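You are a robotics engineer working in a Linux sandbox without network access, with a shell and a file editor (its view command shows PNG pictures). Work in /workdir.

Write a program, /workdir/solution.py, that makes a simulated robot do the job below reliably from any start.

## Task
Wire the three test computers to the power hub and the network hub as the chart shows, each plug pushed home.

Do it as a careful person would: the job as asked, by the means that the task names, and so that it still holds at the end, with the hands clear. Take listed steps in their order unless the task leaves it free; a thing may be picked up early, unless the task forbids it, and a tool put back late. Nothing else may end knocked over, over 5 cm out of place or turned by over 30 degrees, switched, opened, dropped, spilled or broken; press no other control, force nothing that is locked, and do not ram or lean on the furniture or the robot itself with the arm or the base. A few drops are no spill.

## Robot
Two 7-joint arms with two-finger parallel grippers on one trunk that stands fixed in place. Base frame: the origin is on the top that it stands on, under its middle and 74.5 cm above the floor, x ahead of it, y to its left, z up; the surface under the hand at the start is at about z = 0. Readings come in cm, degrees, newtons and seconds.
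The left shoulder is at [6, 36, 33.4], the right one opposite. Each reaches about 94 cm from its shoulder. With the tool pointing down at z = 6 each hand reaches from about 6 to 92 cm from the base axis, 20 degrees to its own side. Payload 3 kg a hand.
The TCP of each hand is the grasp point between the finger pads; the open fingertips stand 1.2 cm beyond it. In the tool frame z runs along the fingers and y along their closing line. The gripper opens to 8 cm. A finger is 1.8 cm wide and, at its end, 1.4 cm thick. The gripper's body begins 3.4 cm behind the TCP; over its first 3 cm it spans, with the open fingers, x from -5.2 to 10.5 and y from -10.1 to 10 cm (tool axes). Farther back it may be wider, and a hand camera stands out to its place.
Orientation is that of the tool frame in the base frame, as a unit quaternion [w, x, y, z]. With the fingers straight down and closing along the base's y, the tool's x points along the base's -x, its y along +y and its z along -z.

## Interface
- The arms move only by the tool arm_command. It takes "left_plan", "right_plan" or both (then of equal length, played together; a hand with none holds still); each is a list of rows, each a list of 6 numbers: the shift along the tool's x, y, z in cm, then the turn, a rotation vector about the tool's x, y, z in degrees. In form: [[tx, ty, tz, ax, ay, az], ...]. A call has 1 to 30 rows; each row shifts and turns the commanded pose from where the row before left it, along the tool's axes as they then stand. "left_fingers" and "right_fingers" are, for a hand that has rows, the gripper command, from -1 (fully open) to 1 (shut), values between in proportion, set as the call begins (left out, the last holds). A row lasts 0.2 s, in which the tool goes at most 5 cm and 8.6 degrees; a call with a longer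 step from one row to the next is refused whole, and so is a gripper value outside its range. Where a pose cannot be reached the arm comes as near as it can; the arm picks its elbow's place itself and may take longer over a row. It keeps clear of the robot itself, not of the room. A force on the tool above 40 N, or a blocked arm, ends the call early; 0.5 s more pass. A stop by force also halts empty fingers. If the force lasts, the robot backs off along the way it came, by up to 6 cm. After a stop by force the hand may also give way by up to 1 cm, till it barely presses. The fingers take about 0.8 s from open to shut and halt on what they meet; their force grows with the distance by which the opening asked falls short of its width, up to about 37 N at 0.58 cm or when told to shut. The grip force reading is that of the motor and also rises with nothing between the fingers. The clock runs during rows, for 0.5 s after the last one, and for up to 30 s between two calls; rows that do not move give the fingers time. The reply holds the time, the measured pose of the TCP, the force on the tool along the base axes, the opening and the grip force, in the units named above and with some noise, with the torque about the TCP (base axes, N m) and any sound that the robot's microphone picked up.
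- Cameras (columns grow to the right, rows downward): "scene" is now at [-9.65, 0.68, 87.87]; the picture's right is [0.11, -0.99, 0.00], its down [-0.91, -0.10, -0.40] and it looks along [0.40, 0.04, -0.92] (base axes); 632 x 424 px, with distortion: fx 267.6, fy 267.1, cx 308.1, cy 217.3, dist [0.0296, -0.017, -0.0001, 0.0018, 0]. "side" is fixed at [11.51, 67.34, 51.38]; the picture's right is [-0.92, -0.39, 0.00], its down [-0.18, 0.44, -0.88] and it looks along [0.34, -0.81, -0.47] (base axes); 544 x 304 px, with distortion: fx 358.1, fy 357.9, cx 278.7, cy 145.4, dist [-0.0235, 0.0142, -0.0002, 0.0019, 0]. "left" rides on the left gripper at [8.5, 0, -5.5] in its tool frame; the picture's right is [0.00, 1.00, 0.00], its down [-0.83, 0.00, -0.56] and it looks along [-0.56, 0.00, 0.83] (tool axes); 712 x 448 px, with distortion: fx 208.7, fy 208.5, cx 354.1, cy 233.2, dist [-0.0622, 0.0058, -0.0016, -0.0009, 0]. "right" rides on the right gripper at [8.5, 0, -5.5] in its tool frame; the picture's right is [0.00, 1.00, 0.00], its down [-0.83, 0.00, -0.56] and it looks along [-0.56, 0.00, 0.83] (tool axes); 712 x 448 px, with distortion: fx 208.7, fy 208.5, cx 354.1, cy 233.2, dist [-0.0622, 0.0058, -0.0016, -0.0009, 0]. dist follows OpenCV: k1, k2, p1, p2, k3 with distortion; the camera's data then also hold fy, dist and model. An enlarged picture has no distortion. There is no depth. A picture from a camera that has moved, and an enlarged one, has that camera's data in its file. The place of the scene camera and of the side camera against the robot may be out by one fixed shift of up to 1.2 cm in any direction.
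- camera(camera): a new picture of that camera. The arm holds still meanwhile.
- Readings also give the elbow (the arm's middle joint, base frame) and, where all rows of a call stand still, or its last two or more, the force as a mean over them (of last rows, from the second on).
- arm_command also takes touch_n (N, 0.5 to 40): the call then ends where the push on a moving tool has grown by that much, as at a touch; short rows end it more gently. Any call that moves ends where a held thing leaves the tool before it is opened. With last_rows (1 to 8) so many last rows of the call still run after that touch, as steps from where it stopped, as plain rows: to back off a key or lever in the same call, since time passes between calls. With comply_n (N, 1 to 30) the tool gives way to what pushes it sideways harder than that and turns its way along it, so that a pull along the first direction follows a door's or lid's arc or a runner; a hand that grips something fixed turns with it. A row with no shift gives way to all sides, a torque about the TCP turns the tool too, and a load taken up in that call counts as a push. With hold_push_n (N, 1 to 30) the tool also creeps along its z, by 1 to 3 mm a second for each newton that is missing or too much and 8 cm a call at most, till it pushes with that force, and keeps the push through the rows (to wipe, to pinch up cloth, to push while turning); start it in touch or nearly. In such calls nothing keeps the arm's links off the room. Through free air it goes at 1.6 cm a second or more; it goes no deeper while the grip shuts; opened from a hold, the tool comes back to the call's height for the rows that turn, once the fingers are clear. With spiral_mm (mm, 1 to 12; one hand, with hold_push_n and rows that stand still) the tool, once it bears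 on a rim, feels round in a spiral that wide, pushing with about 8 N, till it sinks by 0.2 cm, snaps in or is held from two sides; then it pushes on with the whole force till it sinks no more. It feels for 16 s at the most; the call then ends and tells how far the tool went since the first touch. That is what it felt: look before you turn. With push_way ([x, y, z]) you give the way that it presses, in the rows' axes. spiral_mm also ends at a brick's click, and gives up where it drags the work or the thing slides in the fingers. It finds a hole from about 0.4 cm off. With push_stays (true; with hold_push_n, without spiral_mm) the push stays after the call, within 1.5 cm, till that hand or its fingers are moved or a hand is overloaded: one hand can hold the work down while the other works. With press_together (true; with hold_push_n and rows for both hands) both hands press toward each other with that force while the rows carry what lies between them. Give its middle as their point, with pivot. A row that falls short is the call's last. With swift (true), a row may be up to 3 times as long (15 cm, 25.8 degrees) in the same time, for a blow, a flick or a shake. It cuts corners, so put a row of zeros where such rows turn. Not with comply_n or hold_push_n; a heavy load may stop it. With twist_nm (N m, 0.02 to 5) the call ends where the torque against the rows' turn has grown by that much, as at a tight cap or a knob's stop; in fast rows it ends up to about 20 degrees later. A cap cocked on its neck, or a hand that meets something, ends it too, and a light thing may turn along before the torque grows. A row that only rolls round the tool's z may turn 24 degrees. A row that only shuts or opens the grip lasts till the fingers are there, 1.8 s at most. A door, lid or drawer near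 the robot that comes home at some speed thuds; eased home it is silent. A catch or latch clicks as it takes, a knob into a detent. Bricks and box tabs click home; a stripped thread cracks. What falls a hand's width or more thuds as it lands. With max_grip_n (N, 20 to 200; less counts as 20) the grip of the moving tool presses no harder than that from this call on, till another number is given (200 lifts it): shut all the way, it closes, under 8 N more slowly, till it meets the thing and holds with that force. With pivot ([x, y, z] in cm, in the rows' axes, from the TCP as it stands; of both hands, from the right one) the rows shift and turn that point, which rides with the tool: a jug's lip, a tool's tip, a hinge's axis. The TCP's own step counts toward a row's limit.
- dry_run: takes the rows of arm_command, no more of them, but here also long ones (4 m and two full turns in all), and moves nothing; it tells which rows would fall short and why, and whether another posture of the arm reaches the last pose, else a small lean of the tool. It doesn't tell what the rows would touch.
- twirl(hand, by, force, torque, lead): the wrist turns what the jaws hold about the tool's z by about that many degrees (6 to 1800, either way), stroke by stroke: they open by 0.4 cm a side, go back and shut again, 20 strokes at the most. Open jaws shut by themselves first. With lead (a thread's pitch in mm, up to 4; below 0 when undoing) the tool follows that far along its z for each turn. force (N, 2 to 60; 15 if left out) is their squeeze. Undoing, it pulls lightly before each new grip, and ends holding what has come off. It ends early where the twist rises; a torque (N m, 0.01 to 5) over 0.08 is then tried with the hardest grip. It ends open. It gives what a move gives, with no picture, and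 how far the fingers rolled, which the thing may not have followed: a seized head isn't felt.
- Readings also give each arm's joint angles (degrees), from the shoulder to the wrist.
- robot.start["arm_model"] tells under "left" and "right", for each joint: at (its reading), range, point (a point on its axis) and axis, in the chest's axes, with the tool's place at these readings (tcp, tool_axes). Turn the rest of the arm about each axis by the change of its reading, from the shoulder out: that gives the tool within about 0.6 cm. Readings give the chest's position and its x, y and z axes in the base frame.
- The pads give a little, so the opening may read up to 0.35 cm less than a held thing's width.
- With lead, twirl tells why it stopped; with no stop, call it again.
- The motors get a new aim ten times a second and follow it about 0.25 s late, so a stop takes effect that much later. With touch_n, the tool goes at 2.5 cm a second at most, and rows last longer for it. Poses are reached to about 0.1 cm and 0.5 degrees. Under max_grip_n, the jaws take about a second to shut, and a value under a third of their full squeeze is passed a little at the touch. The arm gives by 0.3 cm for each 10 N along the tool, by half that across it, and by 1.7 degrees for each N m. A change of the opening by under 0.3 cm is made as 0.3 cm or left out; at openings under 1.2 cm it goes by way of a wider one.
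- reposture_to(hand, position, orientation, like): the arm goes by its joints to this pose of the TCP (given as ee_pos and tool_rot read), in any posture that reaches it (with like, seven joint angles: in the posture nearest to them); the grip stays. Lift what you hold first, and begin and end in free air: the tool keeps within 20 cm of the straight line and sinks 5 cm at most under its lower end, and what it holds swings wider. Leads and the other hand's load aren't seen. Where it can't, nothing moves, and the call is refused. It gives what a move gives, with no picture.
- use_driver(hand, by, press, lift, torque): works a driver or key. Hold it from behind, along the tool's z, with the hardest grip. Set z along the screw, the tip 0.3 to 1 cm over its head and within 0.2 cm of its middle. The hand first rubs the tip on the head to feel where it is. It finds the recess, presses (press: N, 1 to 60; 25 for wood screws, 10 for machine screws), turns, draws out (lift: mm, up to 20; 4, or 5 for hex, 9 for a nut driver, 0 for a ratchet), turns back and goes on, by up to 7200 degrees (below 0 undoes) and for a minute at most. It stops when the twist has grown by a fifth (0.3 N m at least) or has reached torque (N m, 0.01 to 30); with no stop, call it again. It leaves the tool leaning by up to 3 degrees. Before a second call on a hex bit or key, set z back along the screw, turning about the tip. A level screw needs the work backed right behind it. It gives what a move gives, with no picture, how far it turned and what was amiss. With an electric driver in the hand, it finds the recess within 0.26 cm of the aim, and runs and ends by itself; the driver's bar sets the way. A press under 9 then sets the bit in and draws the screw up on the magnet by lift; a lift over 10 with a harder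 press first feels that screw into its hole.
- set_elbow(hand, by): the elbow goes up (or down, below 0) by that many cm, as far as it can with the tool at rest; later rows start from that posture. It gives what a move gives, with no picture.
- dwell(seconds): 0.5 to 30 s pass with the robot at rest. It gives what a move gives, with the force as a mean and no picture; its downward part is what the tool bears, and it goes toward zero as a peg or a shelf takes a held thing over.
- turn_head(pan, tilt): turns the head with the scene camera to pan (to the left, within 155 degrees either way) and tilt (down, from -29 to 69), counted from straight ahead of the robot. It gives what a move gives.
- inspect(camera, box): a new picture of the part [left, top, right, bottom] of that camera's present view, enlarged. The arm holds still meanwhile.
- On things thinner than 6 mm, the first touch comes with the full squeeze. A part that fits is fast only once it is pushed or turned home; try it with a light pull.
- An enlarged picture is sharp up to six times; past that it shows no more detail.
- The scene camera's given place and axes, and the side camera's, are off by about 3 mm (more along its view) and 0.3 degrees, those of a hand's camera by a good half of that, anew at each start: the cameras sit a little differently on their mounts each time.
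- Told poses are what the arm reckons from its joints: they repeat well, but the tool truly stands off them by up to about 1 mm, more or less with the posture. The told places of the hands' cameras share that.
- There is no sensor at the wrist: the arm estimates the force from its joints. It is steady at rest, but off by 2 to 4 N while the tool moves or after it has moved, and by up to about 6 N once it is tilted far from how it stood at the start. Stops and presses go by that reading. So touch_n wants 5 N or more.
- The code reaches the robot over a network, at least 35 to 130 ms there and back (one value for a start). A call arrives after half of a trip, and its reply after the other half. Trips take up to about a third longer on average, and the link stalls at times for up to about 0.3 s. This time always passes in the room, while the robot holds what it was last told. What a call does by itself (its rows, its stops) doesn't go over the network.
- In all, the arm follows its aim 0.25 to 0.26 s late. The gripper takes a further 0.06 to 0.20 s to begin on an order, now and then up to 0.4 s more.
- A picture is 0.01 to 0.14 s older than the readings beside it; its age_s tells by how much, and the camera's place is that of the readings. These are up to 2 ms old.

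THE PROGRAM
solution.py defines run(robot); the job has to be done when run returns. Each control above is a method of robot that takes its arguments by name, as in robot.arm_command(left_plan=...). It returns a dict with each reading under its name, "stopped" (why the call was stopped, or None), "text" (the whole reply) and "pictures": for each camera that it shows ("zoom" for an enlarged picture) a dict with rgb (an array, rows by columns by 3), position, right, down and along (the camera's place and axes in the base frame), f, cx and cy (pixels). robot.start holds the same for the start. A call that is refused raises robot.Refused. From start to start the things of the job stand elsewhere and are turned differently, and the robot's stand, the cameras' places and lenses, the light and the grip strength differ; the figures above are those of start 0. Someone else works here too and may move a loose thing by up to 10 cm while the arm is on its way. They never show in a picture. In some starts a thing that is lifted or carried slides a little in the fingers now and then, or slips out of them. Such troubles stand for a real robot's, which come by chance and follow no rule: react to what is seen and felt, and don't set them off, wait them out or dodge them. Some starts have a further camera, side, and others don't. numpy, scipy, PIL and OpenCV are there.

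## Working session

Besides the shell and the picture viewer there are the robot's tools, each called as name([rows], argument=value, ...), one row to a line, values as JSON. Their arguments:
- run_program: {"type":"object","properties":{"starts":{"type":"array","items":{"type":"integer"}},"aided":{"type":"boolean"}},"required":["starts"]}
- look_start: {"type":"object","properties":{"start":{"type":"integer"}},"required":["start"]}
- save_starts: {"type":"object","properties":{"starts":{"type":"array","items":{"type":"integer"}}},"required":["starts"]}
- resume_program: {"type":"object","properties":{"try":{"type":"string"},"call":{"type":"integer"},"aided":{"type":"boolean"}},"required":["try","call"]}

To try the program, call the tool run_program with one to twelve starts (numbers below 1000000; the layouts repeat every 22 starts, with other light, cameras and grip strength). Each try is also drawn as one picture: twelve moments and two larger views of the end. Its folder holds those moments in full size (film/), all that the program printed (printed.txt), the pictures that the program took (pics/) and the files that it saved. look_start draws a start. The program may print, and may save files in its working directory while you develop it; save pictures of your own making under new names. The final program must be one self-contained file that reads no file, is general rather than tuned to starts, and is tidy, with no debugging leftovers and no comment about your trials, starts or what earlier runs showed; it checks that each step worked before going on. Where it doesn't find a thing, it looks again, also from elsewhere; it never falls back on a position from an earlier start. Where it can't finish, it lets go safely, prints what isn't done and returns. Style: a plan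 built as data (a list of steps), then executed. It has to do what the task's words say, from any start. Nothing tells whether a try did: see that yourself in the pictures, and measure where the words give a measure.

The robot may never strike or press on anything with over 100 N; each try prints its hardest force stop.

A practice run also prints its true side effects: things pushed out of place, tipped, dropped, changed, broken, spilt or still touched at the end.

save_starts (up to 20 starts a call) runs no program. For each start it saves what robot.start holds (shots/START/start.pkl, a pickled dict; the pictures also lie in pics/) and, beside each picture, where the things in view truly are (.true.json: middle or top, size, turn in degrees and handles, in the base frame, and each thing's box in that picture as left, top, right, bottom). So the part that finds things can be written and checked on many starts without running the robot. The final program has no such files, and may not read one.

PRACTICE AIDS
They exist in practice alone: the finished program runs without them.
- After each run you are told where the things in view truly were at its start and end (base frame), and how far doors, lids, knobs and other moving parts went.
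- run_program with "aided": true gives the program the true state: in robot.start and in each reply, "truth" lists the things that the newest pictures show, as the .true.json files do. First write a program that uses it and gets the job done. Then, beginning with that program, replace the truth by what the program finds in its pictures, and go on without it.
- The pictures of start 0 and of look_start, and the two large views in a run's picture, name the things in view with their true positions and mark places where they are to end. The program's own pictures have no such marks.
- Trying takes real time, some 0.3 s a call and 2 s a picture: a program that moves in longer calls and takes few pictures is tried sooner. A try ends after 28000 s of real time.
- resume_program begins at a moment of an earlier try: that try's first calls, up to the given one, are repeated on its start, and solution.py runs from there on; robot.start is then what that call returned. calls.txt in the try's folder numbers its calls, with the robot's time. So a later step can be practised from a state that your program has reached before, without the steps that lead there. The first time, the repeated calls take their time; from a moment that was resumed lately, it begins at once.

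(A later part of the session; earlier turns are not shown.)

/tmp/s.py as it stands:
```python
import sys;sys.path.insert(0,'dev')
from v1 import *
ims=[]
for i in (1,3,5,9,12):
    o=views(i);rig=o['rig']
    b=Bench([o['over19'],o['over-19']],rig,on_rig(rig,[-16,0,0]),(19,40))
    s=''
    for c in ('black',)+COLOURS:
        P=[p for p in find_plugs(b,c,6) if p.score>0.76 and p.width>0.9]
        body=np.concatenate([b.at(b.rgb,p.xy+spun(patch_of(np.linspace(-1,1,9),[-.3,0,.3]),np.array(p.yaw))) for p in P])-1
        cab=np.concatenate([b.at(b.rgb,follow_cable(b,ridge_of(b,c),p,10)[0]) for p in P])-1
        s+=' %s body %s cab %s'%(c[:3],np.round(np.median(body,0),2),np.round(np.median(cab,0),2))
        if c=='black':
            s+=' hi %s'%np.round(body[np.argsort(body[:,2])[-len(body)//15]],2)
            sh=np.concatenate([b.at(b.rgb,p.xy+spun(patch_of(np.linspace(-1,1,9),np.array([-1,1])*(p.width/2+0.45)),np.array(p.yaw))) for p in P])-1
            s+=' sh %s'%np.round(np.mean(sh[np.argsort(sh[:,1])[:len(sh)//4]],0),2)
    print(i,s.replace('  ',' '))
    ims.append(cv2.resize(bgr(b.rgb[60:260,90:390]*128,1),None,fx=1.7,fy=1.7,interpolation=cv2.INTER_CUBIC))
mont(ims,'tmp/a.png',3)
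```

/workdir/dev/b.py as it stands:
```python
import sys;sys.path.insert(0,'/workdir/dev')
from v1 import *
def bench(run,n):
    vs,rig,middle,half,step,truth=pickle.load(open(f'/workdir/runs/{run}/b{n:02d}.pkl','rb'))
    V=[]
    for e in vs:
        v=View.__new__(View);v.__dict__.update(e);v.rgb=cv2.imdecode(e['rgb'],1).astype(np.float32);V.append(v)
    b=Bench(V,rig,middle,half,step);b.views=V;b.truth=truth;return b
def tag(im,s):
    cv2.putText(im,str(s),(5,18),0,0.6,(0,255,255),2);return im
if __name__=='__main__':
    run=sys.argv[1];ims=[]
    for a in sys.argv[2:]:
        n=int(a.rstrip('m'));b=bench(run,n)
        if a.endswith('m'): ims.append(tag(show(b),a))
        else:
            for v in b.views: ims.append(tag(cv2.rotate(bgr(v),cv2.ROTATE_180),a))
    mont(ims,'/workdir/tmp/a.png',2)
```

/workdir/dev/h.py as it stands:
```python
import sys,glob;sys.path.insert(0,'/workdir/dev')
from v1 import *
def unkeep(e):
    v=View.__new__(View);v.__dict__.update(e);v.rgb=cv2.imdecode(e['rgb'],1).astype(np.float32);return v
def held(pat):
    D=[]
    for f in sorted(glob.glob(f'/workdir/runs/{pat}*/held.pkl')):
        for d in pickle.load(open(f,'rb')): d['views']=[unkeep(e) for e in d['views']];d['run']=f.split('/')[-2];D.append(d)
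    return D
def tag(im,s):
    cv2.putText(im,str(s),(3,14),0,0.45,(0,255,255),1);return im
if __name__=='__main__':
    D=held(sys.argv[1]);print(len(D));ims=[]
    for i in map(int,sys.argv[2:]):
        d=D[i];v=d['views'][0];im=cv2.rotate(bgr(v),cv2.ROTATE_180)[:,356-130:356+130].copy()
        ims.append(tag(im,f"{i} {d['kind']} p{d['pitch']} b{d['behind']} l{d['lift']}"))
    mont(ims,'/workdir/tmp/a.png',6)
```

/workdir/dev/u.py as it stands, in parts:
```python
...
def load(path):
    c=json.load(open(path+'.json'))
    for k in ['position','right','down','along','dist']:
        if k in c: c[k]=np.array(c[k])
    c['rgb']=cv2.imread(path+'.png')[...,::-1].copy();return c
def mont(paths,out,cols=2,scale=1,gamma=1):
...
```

View /workdir/tmp/a.png

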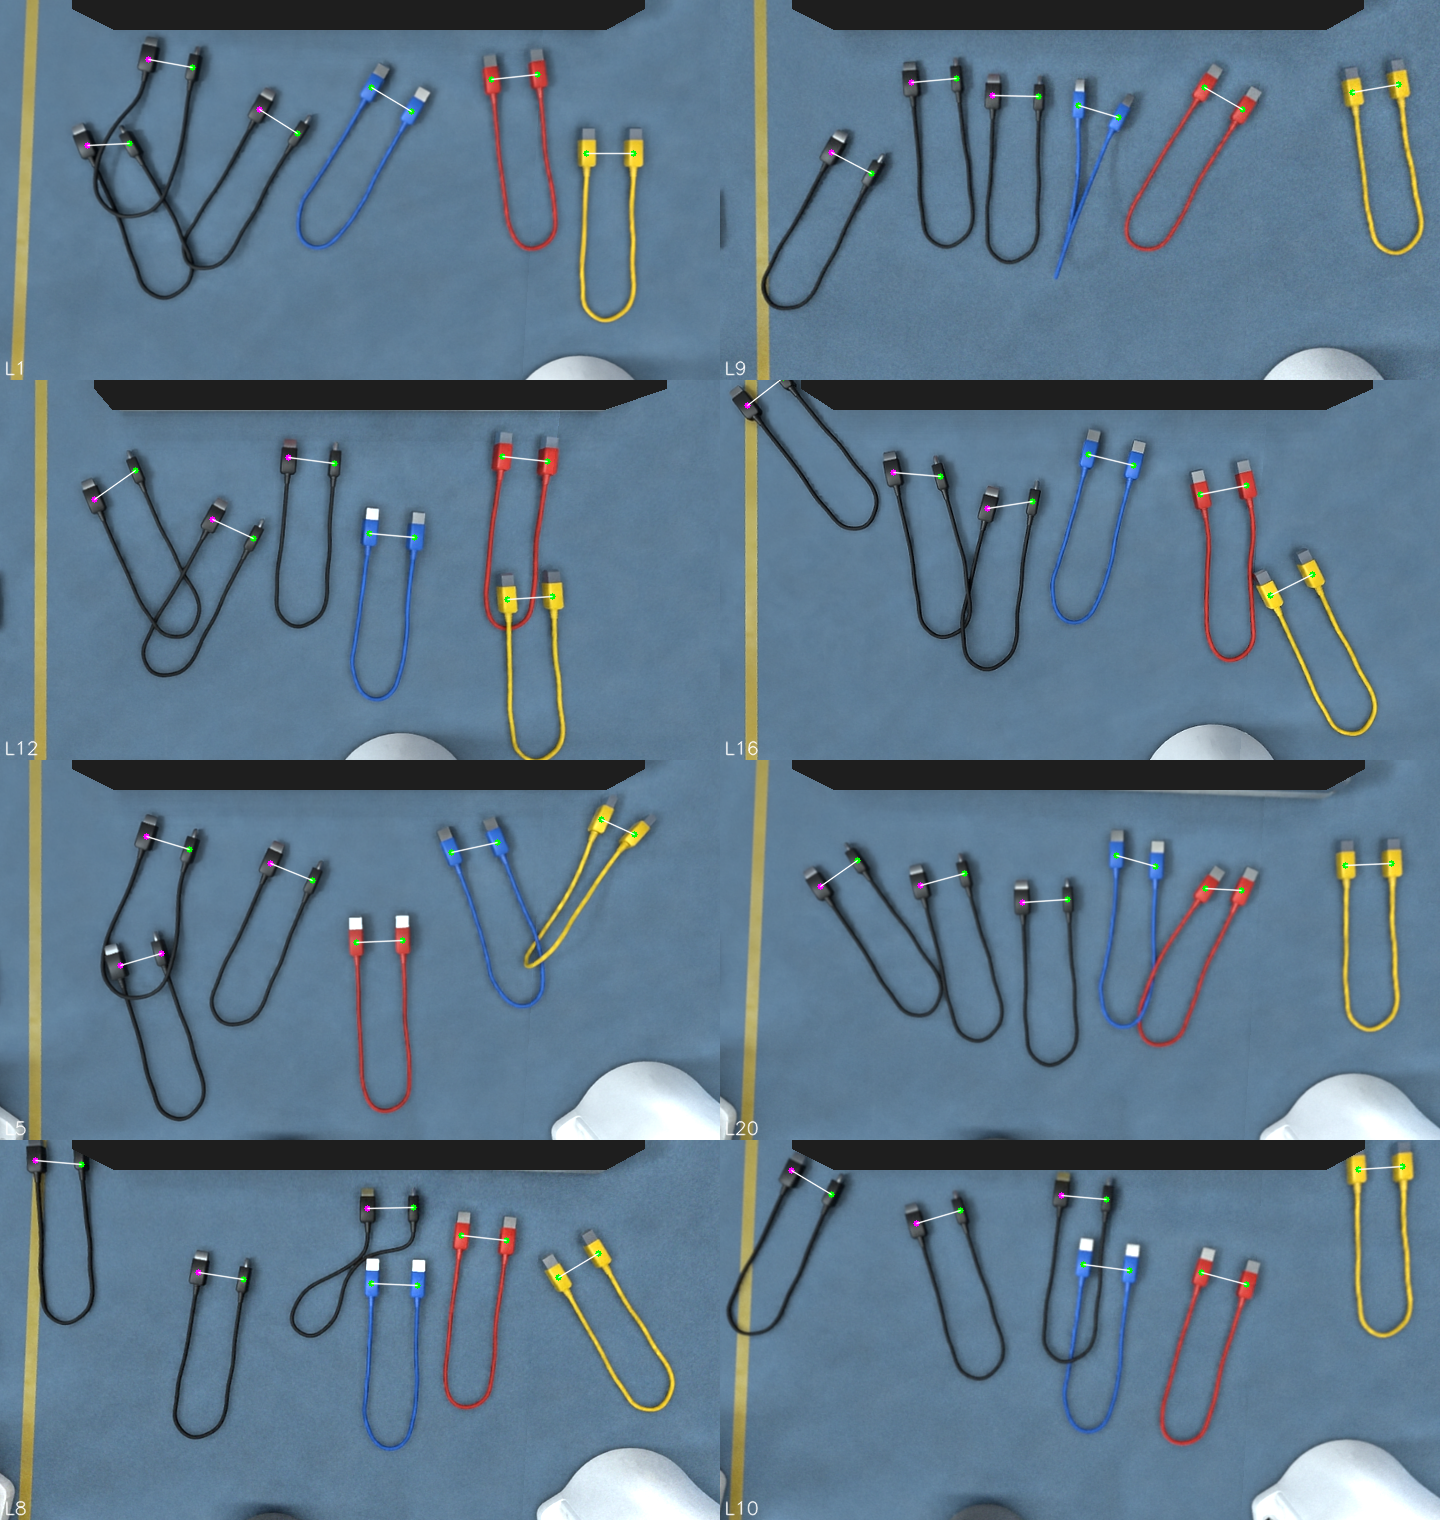

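run_program(starts=[31,34,32])

```text
start 31: the program ran to its end; ended at 738 s after 434 calls; force stops 0; side effects: none; picture: runs/027_start31/film.png
truly, at the start (base frame, cm): power lead middle [23.4, 15.8, 0.3]; flat power plug middle [33.1, 13.0, 0.5], turned -119.0 degrees; round power plug middle [30.9, 9.0, 0.6], turned -119.0 degrees; power lead middle [30.2, 2.1, 0.3]; flat power plug middle [39.8, 5.1, 0.5], turned -85.0 degrees; round power plug middle [40.2, 0.5, 0.6], turned -85.0 degrees; power lead middle [28.6, -4.9, 0.3]; flat power plug middle [38.5, -3.0, 0.5], turned -92.0 degrees; round power plug middle [38.4, -7.6, 0.6], turned -92.0 degrees; red patch lead middle [29.6, -20.8, 0.3]; red patch plug middle [39.4, -24.1, 0.6], turned -121.0 degrees; red patch plug middle [37.1, -27.9, 0.6], turned -122.0 degrees; yellow patch lead middle [29.4, -42.7, 0.3]; yellow patch plug middle [38.9, -38.7, 0.6], turned -80.0 degrees; yellow patch plug middle [39.6, -43.3, 0.6], turned -80.0 degrees; blue patch lead middle [27.6, -11.2, 1.8]
truly, at the end (base frame, cm): power lead middle [34.8, 3.6, 2.6]; flat power plug middle [44.1, 9.6, 4.2], turned -90.0 degrees; round power plug middle [44.2, -2.2, 4.2], turned -90.0 degrees; power lead middle [35.4, -2.1, 2.2]; flat power plug middle [44.2, 6.2, 4.2], turned -90.0 degrees; round power plug middle [44.2, -10.2, 4.2], turned -90.0 degrees; power lead middle [36.1, -7.6, 2.6]; flat power plug middle [44.1, 2.8, 4.2], turned -88.0 degrees; round power plug middle [44.2, -18.2, 4.2], turned -91.0 degrees; red patch lead middle [35.9, -16.2, 2.6]; red patch plug middle [44.3, -5.8, 4.2], turned -90.0 degrees; red patch plug middle [44.3, -26.8, 4.1], turned -90.0 degrees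; yellow patch lead middle [35.3, -21.9, 2.6]; yellow patch plug middle [44.4, -13.8, 4.2], turned -90.0 degrees; yellow patch plug middle [44.4, -30.2, 4.2], turned -90.0 degrees; blue patch lead middle [34.9, -27.7, 2.3]
All six leads are in as the chart shows.

start 34: the program ran to its end; ended at 931 s after 555 calls; force stops 0; side effects: none; picture: runs/027_start34/film.png
truly, at the start (base frame, cm): power lead middle [29.2, -11.4, 0.4]; flat power plug middle [36.6, -5.1, 0.5], turned -67.0 degrees; round power plug middle [39.5, -9.3, 0.6], turned -68.0 degrees; power lead middle [25.0, -14.4, 0.3]; flat power plug middle [34.7, -16.9, 0.5], turned -118.0 degrees; round power plug middle [32.7, -21.0, 0.6], turned -117.0 degrees; power lead middle [30.6, -26.2, 0.3]; flat power plug middle [40.5, -24.6, 0.5], turned -94.0 degrees; round power plug middle [40.2, -29.2, 0.6], turned -94.0 degrees; red patch lead middle [30.8, -47.3, 0.3]; red patch plug middle [41.1, -46.0, 0.6], turned -96.0 degrees; red patch plug middle [40.6, -50.5, 0.6], turned -96.0 degrees; yellow patch lead middle [17.1, -49.5, 0.3]; yellow patch plug middle [26.9, -46.4, 0.6], turned -86.0 degrees; yellow patch plug middle [27.3, -51.0, 0.6], turned -86.0 degrees; blue patch lead middle [23.3, -34.0, 0.3]
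truly, at the end (base frame, cm): power lead middle [34.7, -17.2, 2.9]; flat power plug middle [44.0, -10.5, 4.3], turned -87.0 degrees; round power plug middle [44.2, -22.2, 4.1], turned -90.0 degrees; power lead middle [35.4, -22.1, 2.3]; flat power plug middle [44.1, -13.8, 4.3], turned -89.0 degrees; round power plug middle [44.2, -30.1, 4.2], turned -92.0 degrees; power lead middle [36.3, -27.7, 2.2]; flat power plug middle [44.2, -17.2, 4.2], turned -90.0 degrees; round power plug middle [44.2, -38.2, 4.2], turned -91.0 degrees; red patch lead middle [36.9, -37.6, 2.8]; red patch plug middle [44.4, -25.8, 4.2], turned -90.0 degrees; red patch plug middle [44.4, -46.8, 4.2], turned -90.0 degrees; yellow patch lead middle [31.4, -39.7, 1.3]; yellow patch plug middle [44.4, -33.8, 4.2], turned -89.0 degrees; yellow patch plug middle [30.6, -53.6, 0.6], turned -165.0 degrees; blue patch lead middle [37.3, -43.1, 3.1]
aborted

start 32: the program ran to its end; ended at 783 s after 453 calls; force stops 0; side effects: none; picture: runs/027_start32/film.png
truly, at the start (base frame, cm): power lead middle [27.3, 22.8, 0.3]; flat power plug middle [37.2, 21.0, 0.5], turned -113.0 degrees; round power plug middle [35.4, 16.8, 0.6], turned -113.0 degrees; power lead middle [24.1, 3.0, 0.3]; flat power plug middle [32.7, 8.3, 0.5], turned -71.0 degrees; round power plug middle [34.2, 4.0, 0.6], turned -71.0 degrees; power lead middle [26.4, -7.6, 0.4]; flat power plug middle [36.4, -6.0, 0.5], turned -94.0 degrees; round power plug middle [36.1, -10.5, 0.6], turned -94.0 degrees; red patch lead middle [19.0, -20.3, 0.3]; red patch plug middle [29.4, -20.3, 0.6], turned -103.0 degrees; red patch plug middle [28.3, -24.8, 0.6], turned -103.0 degrees; yellow patch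 lead middle [30.5, -38.5, 0.3]; yellow patch plug middle [40.2, -35.1, 0.6], turned -84.0 degrees; yellow patch plug middle [40.7, -39.7, 0.6], turned -84.0 degrees; blue patch lead middle [19.6, -10.0, 0.3]
truly, at the end (base frame, cm): power lead middle [29.8, 8.7, 2.4]; flat power plug middle [39.1, 14.6, 4.2], turned -90.0 degrees; round power plug middle [39.2, 2.8, 4.2], turned -90.0 degrees; power lead middle [30.4, 3.0, 2.2]; flat power plug middle [39.2, 11.2, 4.2], turned -90.0 degrees; round power plug middle [39.2, -5.2, 4.2], turned -90.0 degrees; power lead middle [35.2, -6.7, 3.8]; flat power plug middle [39.0, 7.5, 4.0], turned -79.0 degrees; round power plug middle [39.2, -13.2, 4.2], turned -90.0 degrees; red patch lead middle [31.1, -11.2, 2.5]; red patch plug middle [39.4, -0.8, 4.2], turned -90.0 degrees; red patch plug middle [39.3, -21.8, 4.2], turned -90.0 degrees; yellow patch lead middle [30.3, -17.1, 2.8]; yellow patch plug middle [39.4, -8.8, 4.2], turned -90.0 degrees; yellow patch plug middle [39.4, -25.2, 4.2], turned -90.0 degrees; blue patch lead middle [29.8, -22.5, 2.3]
All six leads are in as the chart shows.
```

```bash
cd /workdir; python dev/s.py 027; python dev/q.py 027_start34 0 30
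```

```text
== 027_start31 All six leads are in as the chart shows.
  #76 put_down P([38.1 -17. 1.5] y-0 p10 r0) 7.40 -> | <blue patch [36.3 -15.5] y-27 s1.00 w1.24> G([36.1 -15.4 1.4] y-27 p4 r-0 o2.2 b0.0 direct c0.0) NETWORK 3 right
  elbow (11.28 -45.38 64.20)
  jump#77 True 3.26 [93. -31. -54. 130. -7. 87. 48.] [85. -26. -48. 130. -2. 87. 43.] P([36.8 -13. 36.4] y-0 p-25 r0)
  regrip 18 [0.35 -0.87 12.] [0.32 0.01 3.83]
  elbow (11.41 -45.71 64.09)
  jump#122 True 3.37 [94. -31. -55. 130. -7. 88. 49.] [85. -26. -48. 130. -3. 87. 44.] P([36.8 -13. 36.4] y-0 p-25 r0)
  regrip 22 [0.22 -0.89 4.] [-0.45 0.13 -3.46]
  #146 spirals 1 | <black round [38.4 -7.6] y-2 s0.96 w1.15> G([38.2 -7.6 1.4] y-2 p4 r-0 o2.0 b0.0 direct c0.0) blue 5 V right
  regrip 30 [0.22 -0.96 4.] [-0.06 -0.19 0.23]
  #262 spirals 1 | <black flat [35.1 12.1] y56 s0.98 w1.60> G([34.9 11.9 1.6] y56 p4 r-5 o2.4 b0.0 direct c0.5) POWER 1 right
  #311 spirals 2 | <red patch [33.4 -18.8] y-24 s1.00 w1.45> G([33.1 -18.6 1.5] y-24 p12 r-0 o2.3 b0.0 direct c0.2) red NET left
  regrip 61 [0.22 -1.18 4.] [-0.07 0.09 6.35]
  #373 push_in NETWORK 2 -> False | <yellow patch [38.8 -38.1] y-55 s1.00 w1.44> G([38.5 -38.1 1.8] y-45 p4 r10 o2.6 b0.0 direct c1.2) NETWORK 2 right
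  #377 put_down P([38.5 -38.1 1.8] y-45 p4 r10) 7.40 -> | <yellow patch [38.8 -38.1] y-55 s1.00 w1.44> G([38.5 -38.1 1.8] y-45 p4 r10 o2.6 b0.0 direct c1.2) NETWORK 2 right
  regrip 65 [0.22 -1.03 4.] [-0.01 0.24 10.49]
  #392 push_in NETWORK 2 -> False | <yellow patch [38.7 -37.7] y-48 s1.00 w1.44> G([38.5 -37.7 1.8] y-48 p4 r10 o2.3 b0.0 direct c1.1) NETWORK 2 right
  #397 put_down P([38.5 -37.7 1.8] y-48 p4 r10) 7.40 -> | <yellow patch [38.7 -37.7] y-48 s1.00 w1.44> G([38.5 -37.7 1.8] y-48 p4 r10 o2.3 b0.0 direct c1.1) NETWORK 2 right
  regrip 69 [0.08 -1.1 -4.] [0.05 0.23 12.23]
   {'in': 12, 'sweep': 1, 'roll': 9, 'spiral': 4} True t=721 cpu=76
== 027_start32 All six leads are in as the chart shows.
  jump#44 False 23.18 [71. 28. 13. 87. -16. 70. -65.] [28. 71. 81. 87. -75. 88. -41.] P([18.8 -30.7 28.] y-154 p-10 r0)
  jump#57 True 6.53 [55. 44. 34. 68. -34. 70. -111.] [40. 58. 65. 66. -60. 81. -103.] P([26.1 -37.6 28.] y-202 p-10 r0)
  #89 pick_up -> False (0.07) 5.83 1.79 | 
  regrip 29 [0.22 -0.86 4.] [-0.43 -0.01 -7.39]
  #184 spirals 1 | <black round [31.2 2.5] y20 s0.90 w1.15> G([31. 2.4 1.4] y20 p4 r0 o2.0 b0.0 direct c0.8) in[0.3 -0.8] yellow 5 V left
  regrip 37 [0.08 -0.91 -4.] [-0.43 0.14 2.63]
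  #230 spirals 1 | <black round [24.7 12.] y-58 s1.00 w1.09> G([24.6 12. 1.4] y-58 p-4 r-0 o1.9 b0.0 direct c0.2) red 5 V left
  #388 put_down P([23.6 -29. 1.5] y20 p-20 r0) 7.40 -> 1.94 | <yellow patch [21.2 -27.4] y48 s1.00 w1.45> G([21.5 -27.1 1.6] y38 p-30 r0 o2.6 b0.0 c4.4) yellow NET left
  #413 spirals 1 | <yellow patch [23.6 -29.] y21 s1.00 w1.45> G([23.1 -29.2 1.6] y21 p-22 r0 o2.3 b0.7 direct c0.9) yellow NET left
  regrip 72 [0.22 -0.88 4.] [-0.35 -0.02 4.61]
  seat 73 POWER 3 False
  #451 press_home POWER 3 -> None
   {'in': 12, 'sweep': 4, 'roll': 12, 'spiral': 3} True t=757 cpu=102
== 027_start34 aborted
  regrip 24 [0.22 -0.99 4.] [0.11 -0.18 -0.64]
  #160 spirals 1 | <black flat [36.4 -24.6] y-2 s0.95 w1.55> G([36.2 -24.6 1.4] y-2 p4 r-0 o2.4 b0.0 direct c0.0) POWER 3 left
  regrip 36 [0.58 -1.12 -16.] [0. -0.19 0.77]
  heard#244 pop [33.54 -15.86 1.57]
  seat 40 POWER 2 False
  #261 press_home POWER 2 -> None
  #261 connect POWER 1-red 5 V -> False t=451 cpu=63
  regrip 54 [1.05 -1.39 12.] [0.19 0. 4.91]
  #287 push_in POWER 2 -> False | <black flat [40.9 -11.5] y49 s0.90 w1.70> G([40. -12.1 1.9] y49 p12 r-10 o2.2 b0.7 direct c2.2) POWER 2 right
  #291 put_down P([37.4 -5. 1.5] y0 p12 r0) 7.40 -> | <black flat [40.9 -11.5] y49 s0.90 w1.70> G([40. -12.1 1.9] y49 p12 r-10 o2.2 b0.7 direct c2.2) POWER 2 right
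  squared (1.75) 0.00
  #309 put_down P([35.1 -4. 1.5] y0 p14 r0) 7.40 -> | <black flat [38.6 -5.] y22 s0.86 w1.60> G([38.4 -5.1 1.4] y22 p4 r0 o2.4 b0.0 direct c0.1) POWER 2 right
  elbow (1.10 -49.09 62.89)
  regrip 61 [0.22 -1. 4.] [0.05 0.26 10.61]
  #366 spirals 1 | <black flat [34.9 -9.7] y48 s0.94 w1.60> G([34.6 -9.8 1.6] y48 p4 r-5 o2.4 b0.0 direct c0.5) POWER 1 right
  #383 pick_up -> False (0.07) 6.07 | <black round [40.5 -15.4] y18 s0.52 w1.04> G([36.3 -16.9 1.4] y18 p4 r0 o1.3 b4.3 c6.6) in[-0. -0.9] leave red 5 V left
  #386 choose_end -> None
  #389 choose_end -> None
  #395 pick_up -> False () 7.03 | <black round [42. -15.5] y14 s0.72 w1.25> G([31.6 -16.5 1.4] y-7 p4 r-0 o2.0 b10.3 c7.0) in[0.1 0.9] leave red 5 V left
  #414 put_down P([27.5 -14.2 1.4] y-40 p4 r0) 4.00 -> | <black round [42. -15.5] y13 s0.73 w1.15> G([31.6 -16.6 1.4] y-11 p4 r-0 o2.0 b10.3 c7.0) in[0.2 0.9] leave red 5 V left
  regrip 80 [0.22 -0.97 4.] [-0.67 0.08 -2.92]
  #474 spirals 1 | <red patch [37.1 -45.2] y-3 s1.00 w1.40> G([36.8 -45.3 1.6] y-3 p4 r5 o2.2 b0.0 direct c0.7) red NET right
  #492 put_down P([32.7 -45.8 1.6] y-67 p-30 r0) 4.00 -> | <red patch [40.7 -52.5] y-39 s0.90 w1.15> G([33.8 -45.4 1.6] y-67 p-30 r-0 o1.7 b10.3 c10.6) in[-0.6 -0.9] NETWORK 1 right
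  #495 choose_end -> None
  #522 spirals 1 | <red patch [39.7 -53.3] y-50 s0.68 w0.59> G([39. -52.7 1.8] y-50 p4 r10 o2.2 b0.7 direct c2.6) in[-0.6 -2.1] NETWORK 1 right
  #550 spirals 1 | <yellow patch [35.4 -42.] y-6 s1.00 w1.50> G([34.7 -42. 1.7] y-6 p-10 r5 o2.3 b0.7 direct c2.5) in[0.4 0.9] yellow NET right
  ABORT
   {'in': 12, 'sweep': 6, 'roll': 13, 'spiral': 5} True t=874 cpu=94
30
```

View /workdir/tmp/a.png

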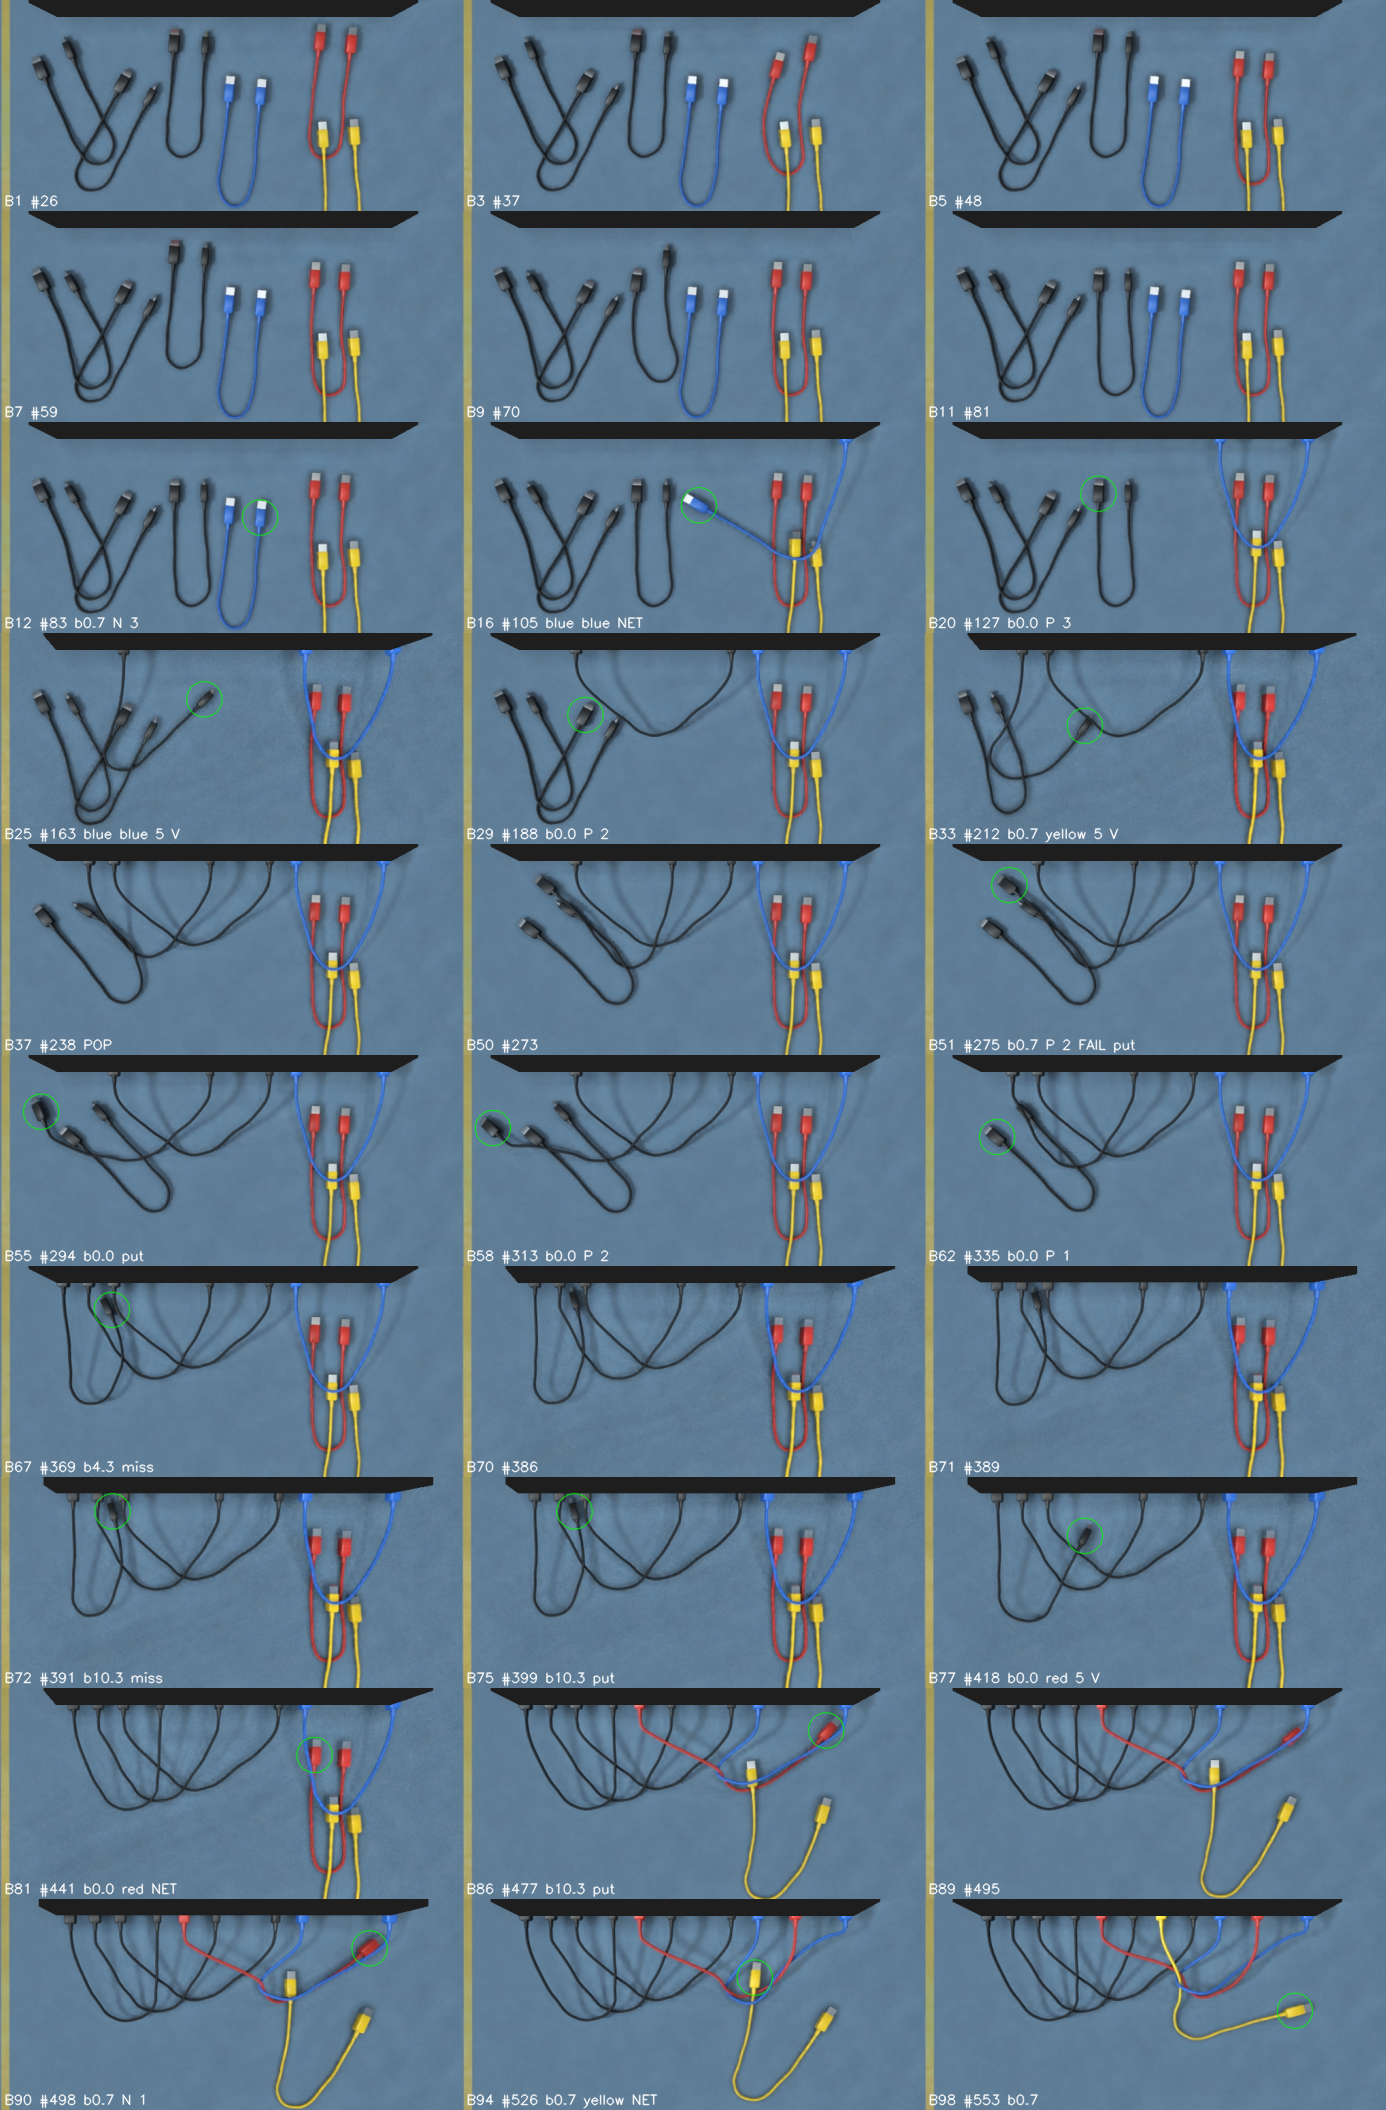

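```bash
cd /workdir; python dev/q.py 027_start32 0 30; tail -32 runs/027_start32/log.txt | cut -c1-200
```

```text
24
      spiral#410 [38.66 -8.83  5.23]
      heard#410 snap [38.66 -8.83  5.23]
  #413 push_in yellow NET -> True
  #416 loose_leads B69 yellow -> ((<yellow patch [ 31.6 -34.9] y-70 s1.00 w1.40> <yellow patch [40.1 -8.9] y0 s1.00 w0.00 @yellow NET>))
  #416 loose_ends -> (E(<yellow patch [ 31.6 -34.9] y-70 s1.00 w1.40> NETWORK 2 t0.0 ()))
  #416 choose_grasp B69 L -> G([ 31.7 -34.7   1.4] y-90 p4 r-0 o3.0 b0.0 direct c0.7)
  #418 look_closely -> (B70 <yellow patch [ 31.5 -34.6] y-70 s1.00 w1.44>)
  #418 choose_grasp B70 L -> G([ 31.5 -34.4   1.4] y-90 p4 r-0 o3.0 b0.0 direct c0.7)
  #418 chosen <yellow patch [ 31.5 -34.6] y-70 s1.00 w1.44> G([ 31.5 -34.4   1.4] y-90 p4 r-0 o3.0 b0.0 direct c0.7) NETWORK 2 left
  #420 still_there B71 -> True
  #423 pick_up -> True (1.40) 0.10
      regrip 72 [ 0.22 -0.88  4.  ] [-0.35 -0.02  4.61]
      heard#432 snap [ 39.34 -25.25   4.99]
  #435 push_in NETWORK 2 -> True
  #435 connect yellow NET-NETWORK 2 -> True t=757 cpu=102 

      seat 73 POWER 3 False
      seat 74 POWER 2 True
      seat 75 POWER 1 True
      seat 76 red 5 V True
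      seat 77 red NET True
      seat 78 yellow 5 V True
      seat 79 yellow NET True
      seat 80 blue 5 V True
      seat 81 blue NET True
      seat 82 NETWORK 3 True
      seat 83 NETWORK 1 True
      seat 84 NETWORK 2 True
      stop#448 touch [38.39  7.76  5.61]
  #451 press_home POWER 3 -> None
  #451 check_seats -> 12
  #451 plan_wiring -> ()
```

View /workdir/tmp/a.png

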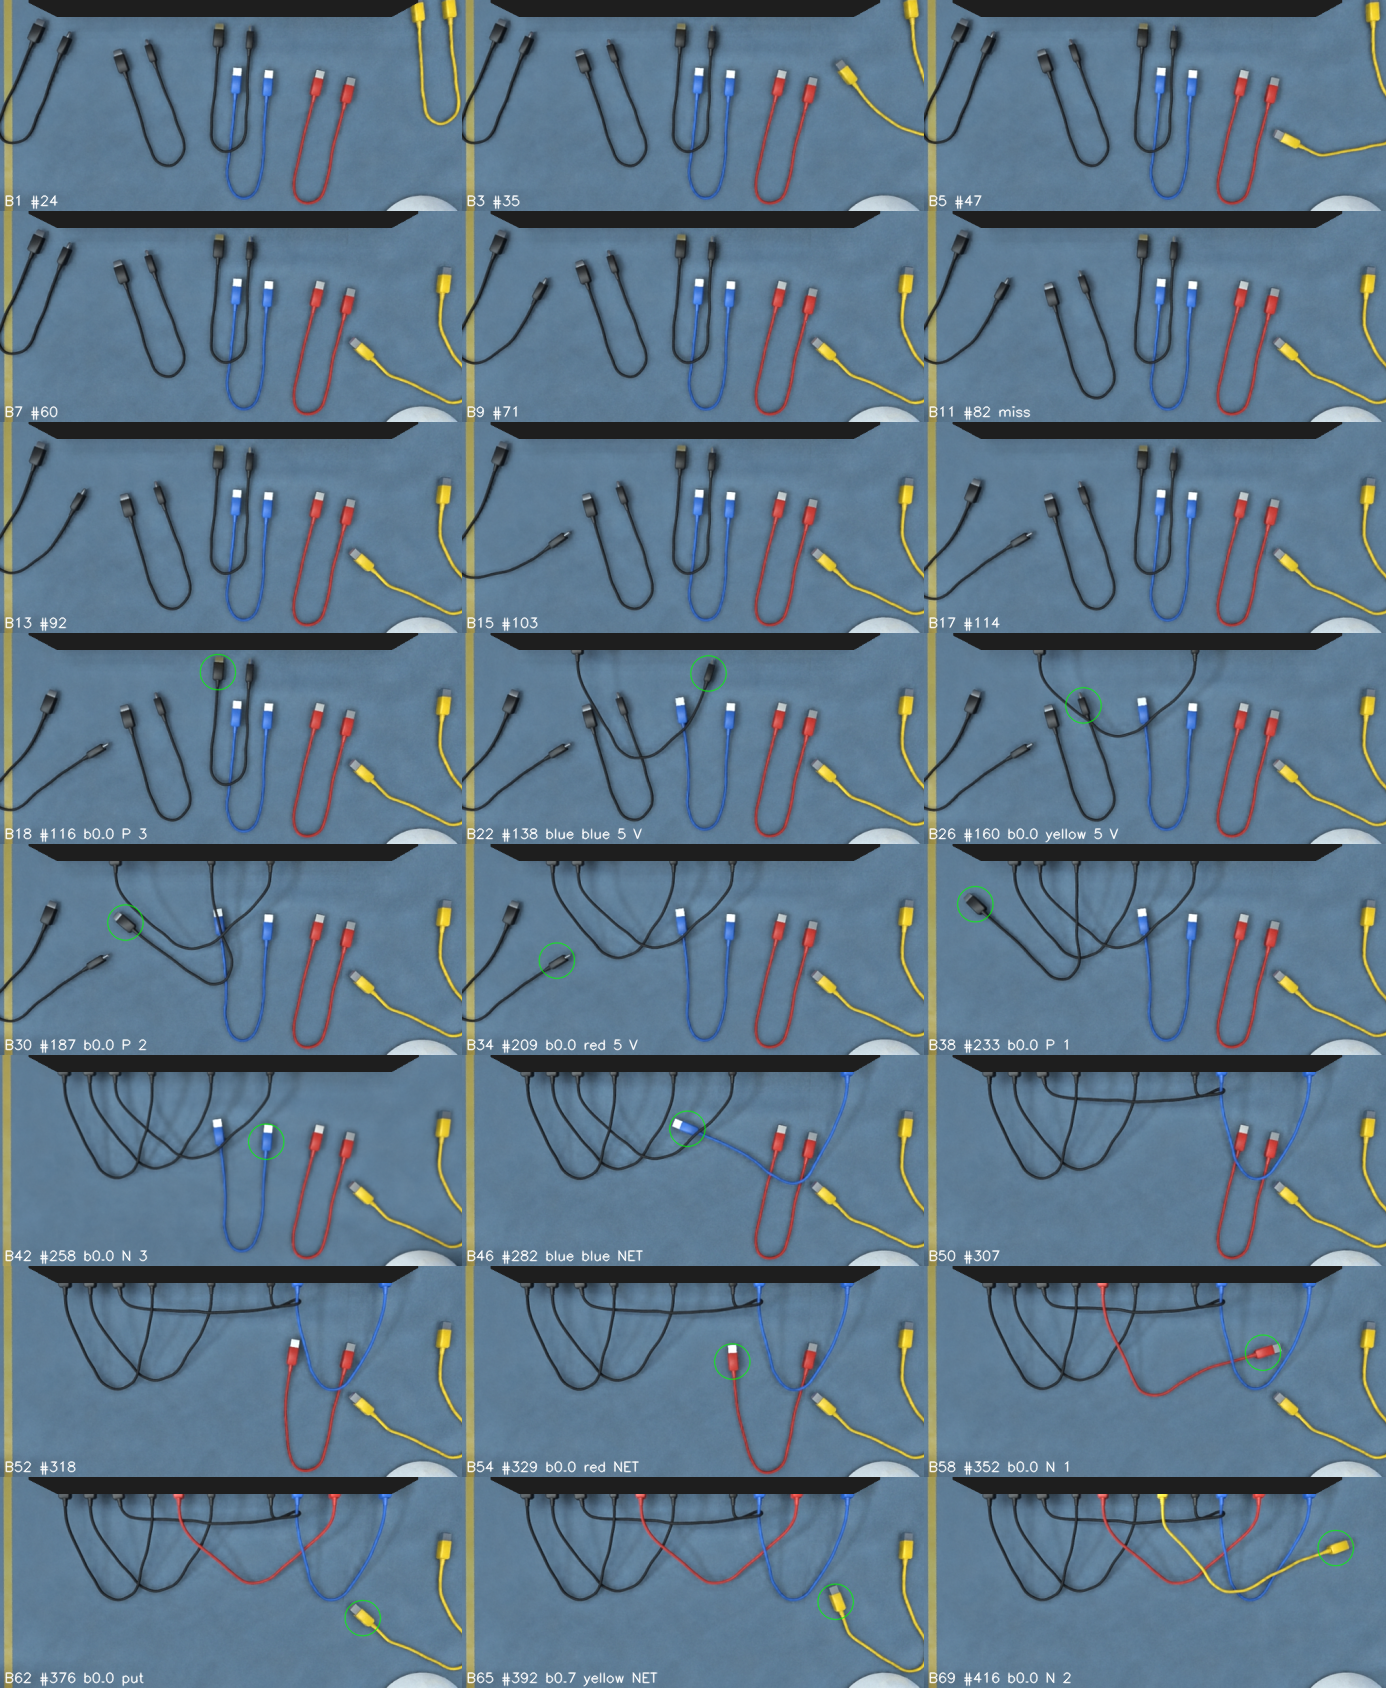

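```bash
cd /workdir; grep -n "#28[0-9]\|#29[0-9]\|#30[0-9]" runs/027_start32/log.txt | cut -c1-220; cat dev/g.py; ls runs/027_start32/pics | sed -n 1,400p | awk -F_ '$1>=282 && $1<=308' | grep png | tr '\n' ' '
```

```text
182:  #282 loose_leads B46 blue -> ((<blue patch [31.1 -7.5] y67 s0.90 w1.44> <blue patch [ 40.1 -30.5] y0 s1.00 w0.00 @NETWORK 3>))
183:  #282 loose_ends -> (E(<blue patch [31.1 -7.5] y67 s0.90 w1.44> blue NET t0.0 ()))
184:  #282 choose_grasp B46 L -> G([30.9 -7.6  1.6] y47 p4 r-5 o3.0 b0.0 direct c2.2) in[0.4 0.4]
185:  #282 choose_grasp B46 R -> G([30.8 -7.6  1.8] y67 p4 r-10 o2.3 b0.0 direct c1.6) in[0.3 0.8]
186:  #284 look_closely -> (B47 <blue patch [31.1 -7.2] y67 s0.95 w1.50>)
187:  #284 choose_grasp B47 L -> G([30.9 -7.3  1.6] y47 p4 r-5 o3.1 b0.0 direct c1.4) in[0.2 0.2]
188:  #284 chosen <blue patch [31.1 -7.2] y67 s0.95 w1.50> G([30.9 -7.3  1.6] y47 p4 r-5 o3.1 b0.0 direct c1.4) in[0.2 0.2] blue NET left
189:  #286 still_there B48 -> True
190:  #292 pick_up -> True (1.36) -0.02
192:      heard#301 snap [ 38.73 -16.87   5.16]
193:  #304 push_in blue NET -> True
194:  #304 connect blue NET-NETWORK 3 -> True t=551 cpu=89 
196:  #307 loose_leads B50 red -> ((<red patch [ 28.2 -25.1] y-14 s1.00 w1.45> <red patch [ 29.2 -20.6] y-13 s0.89 w1.36>))
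197:  #307 loose_ends -> (E(<red patch [ 29.2 -20.6] y-13 s0.89 w1.36> red NET t1.2 (blue NET-NETWORK 3)) E(<red patch [ 28.2 -25.1] y-14 s1.00 w1.45> NETWORK 1 t9.4 ()))
198:  #307 choose_swing B50 L <red patch [ 29.2 -20.6] y-13 s0.89 w1.36> -> G([ 22.4 -18.8   1.4] y-16 p4 r-0 o2.0 b6.8 c1.1) leave P([ 21.9 -15.6   1.6] y2 p4 r-0)
199:  #307 choose_swing B50 R <red patch [ 29.2 -20.6] y-13 s0.89 w1.36> -> G([ 23.  -19.    1.6] y-16 p-30 r-0 o2.0 b6.8 c1.8) leave P([ 22.5 -15.6   1.8] y2 p-30 r-0)
200:  #309 still_there B51 -> True
import sys;sys.path.insert(0,'/workdir/dev')
from h2 import *
run=sys.argv[1];ims=[]
for n in sys.argv[2:]:
    vs,kind,p,r=pickle.load(open(glob.glob(f'/workdir/runs/{run}*/g{int(n):02d}.pkl')[0],'rb'))
    for e in vs:
        v=unkeep(e);im=bgr(v).copy();draw(v,kind,p,im,(255,0,255));draw(v,kind,p if r is None else r,im,(0,255,0));ims.append(tag(cv2.rotate(im,cv2.ROTATE_180)[:,356-130:356+130].copy(),n))
mont(ims,'/workdir/tmp/g.png',6)
282_zoom.png 284_zoom.png 295_zoom.png 296_zoom.png 300_zoom.png 302_zoom.png 
```

```bash
cd /workdir; cat > dev/p.py <<'EOF'
import sys,glob,cv2,numpy as np,pickle
sys.path.insert(0,'/workdir/dev')
from b import *
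from h2 import unkeep
# p.py run n... : raw views of b/g/s records
run=sys.argv[1];ims=[]
for n in sys.argv[2:]:
    f=glob.glob(f'/workdir/runs/{run}*/[bgs]{int(n):02d}.pkl')[0]
    for e in pickle.load(open(f,'rb'))[0]:
        im=cv2.rotate(bgr(unkeep(e)),cv2.ROTATE_180);im=cv2.resize(im,(475,299),interpolation=cv2.INTER_AREA)
        ims.append(tag(im,f.split('/')[-1][:-4]))
mont(ims,'/workdir/tmp/a.png',3)
EOF
python dev/p.py 027_start32 47 48 49 73 81
```

```text
(no output)
```

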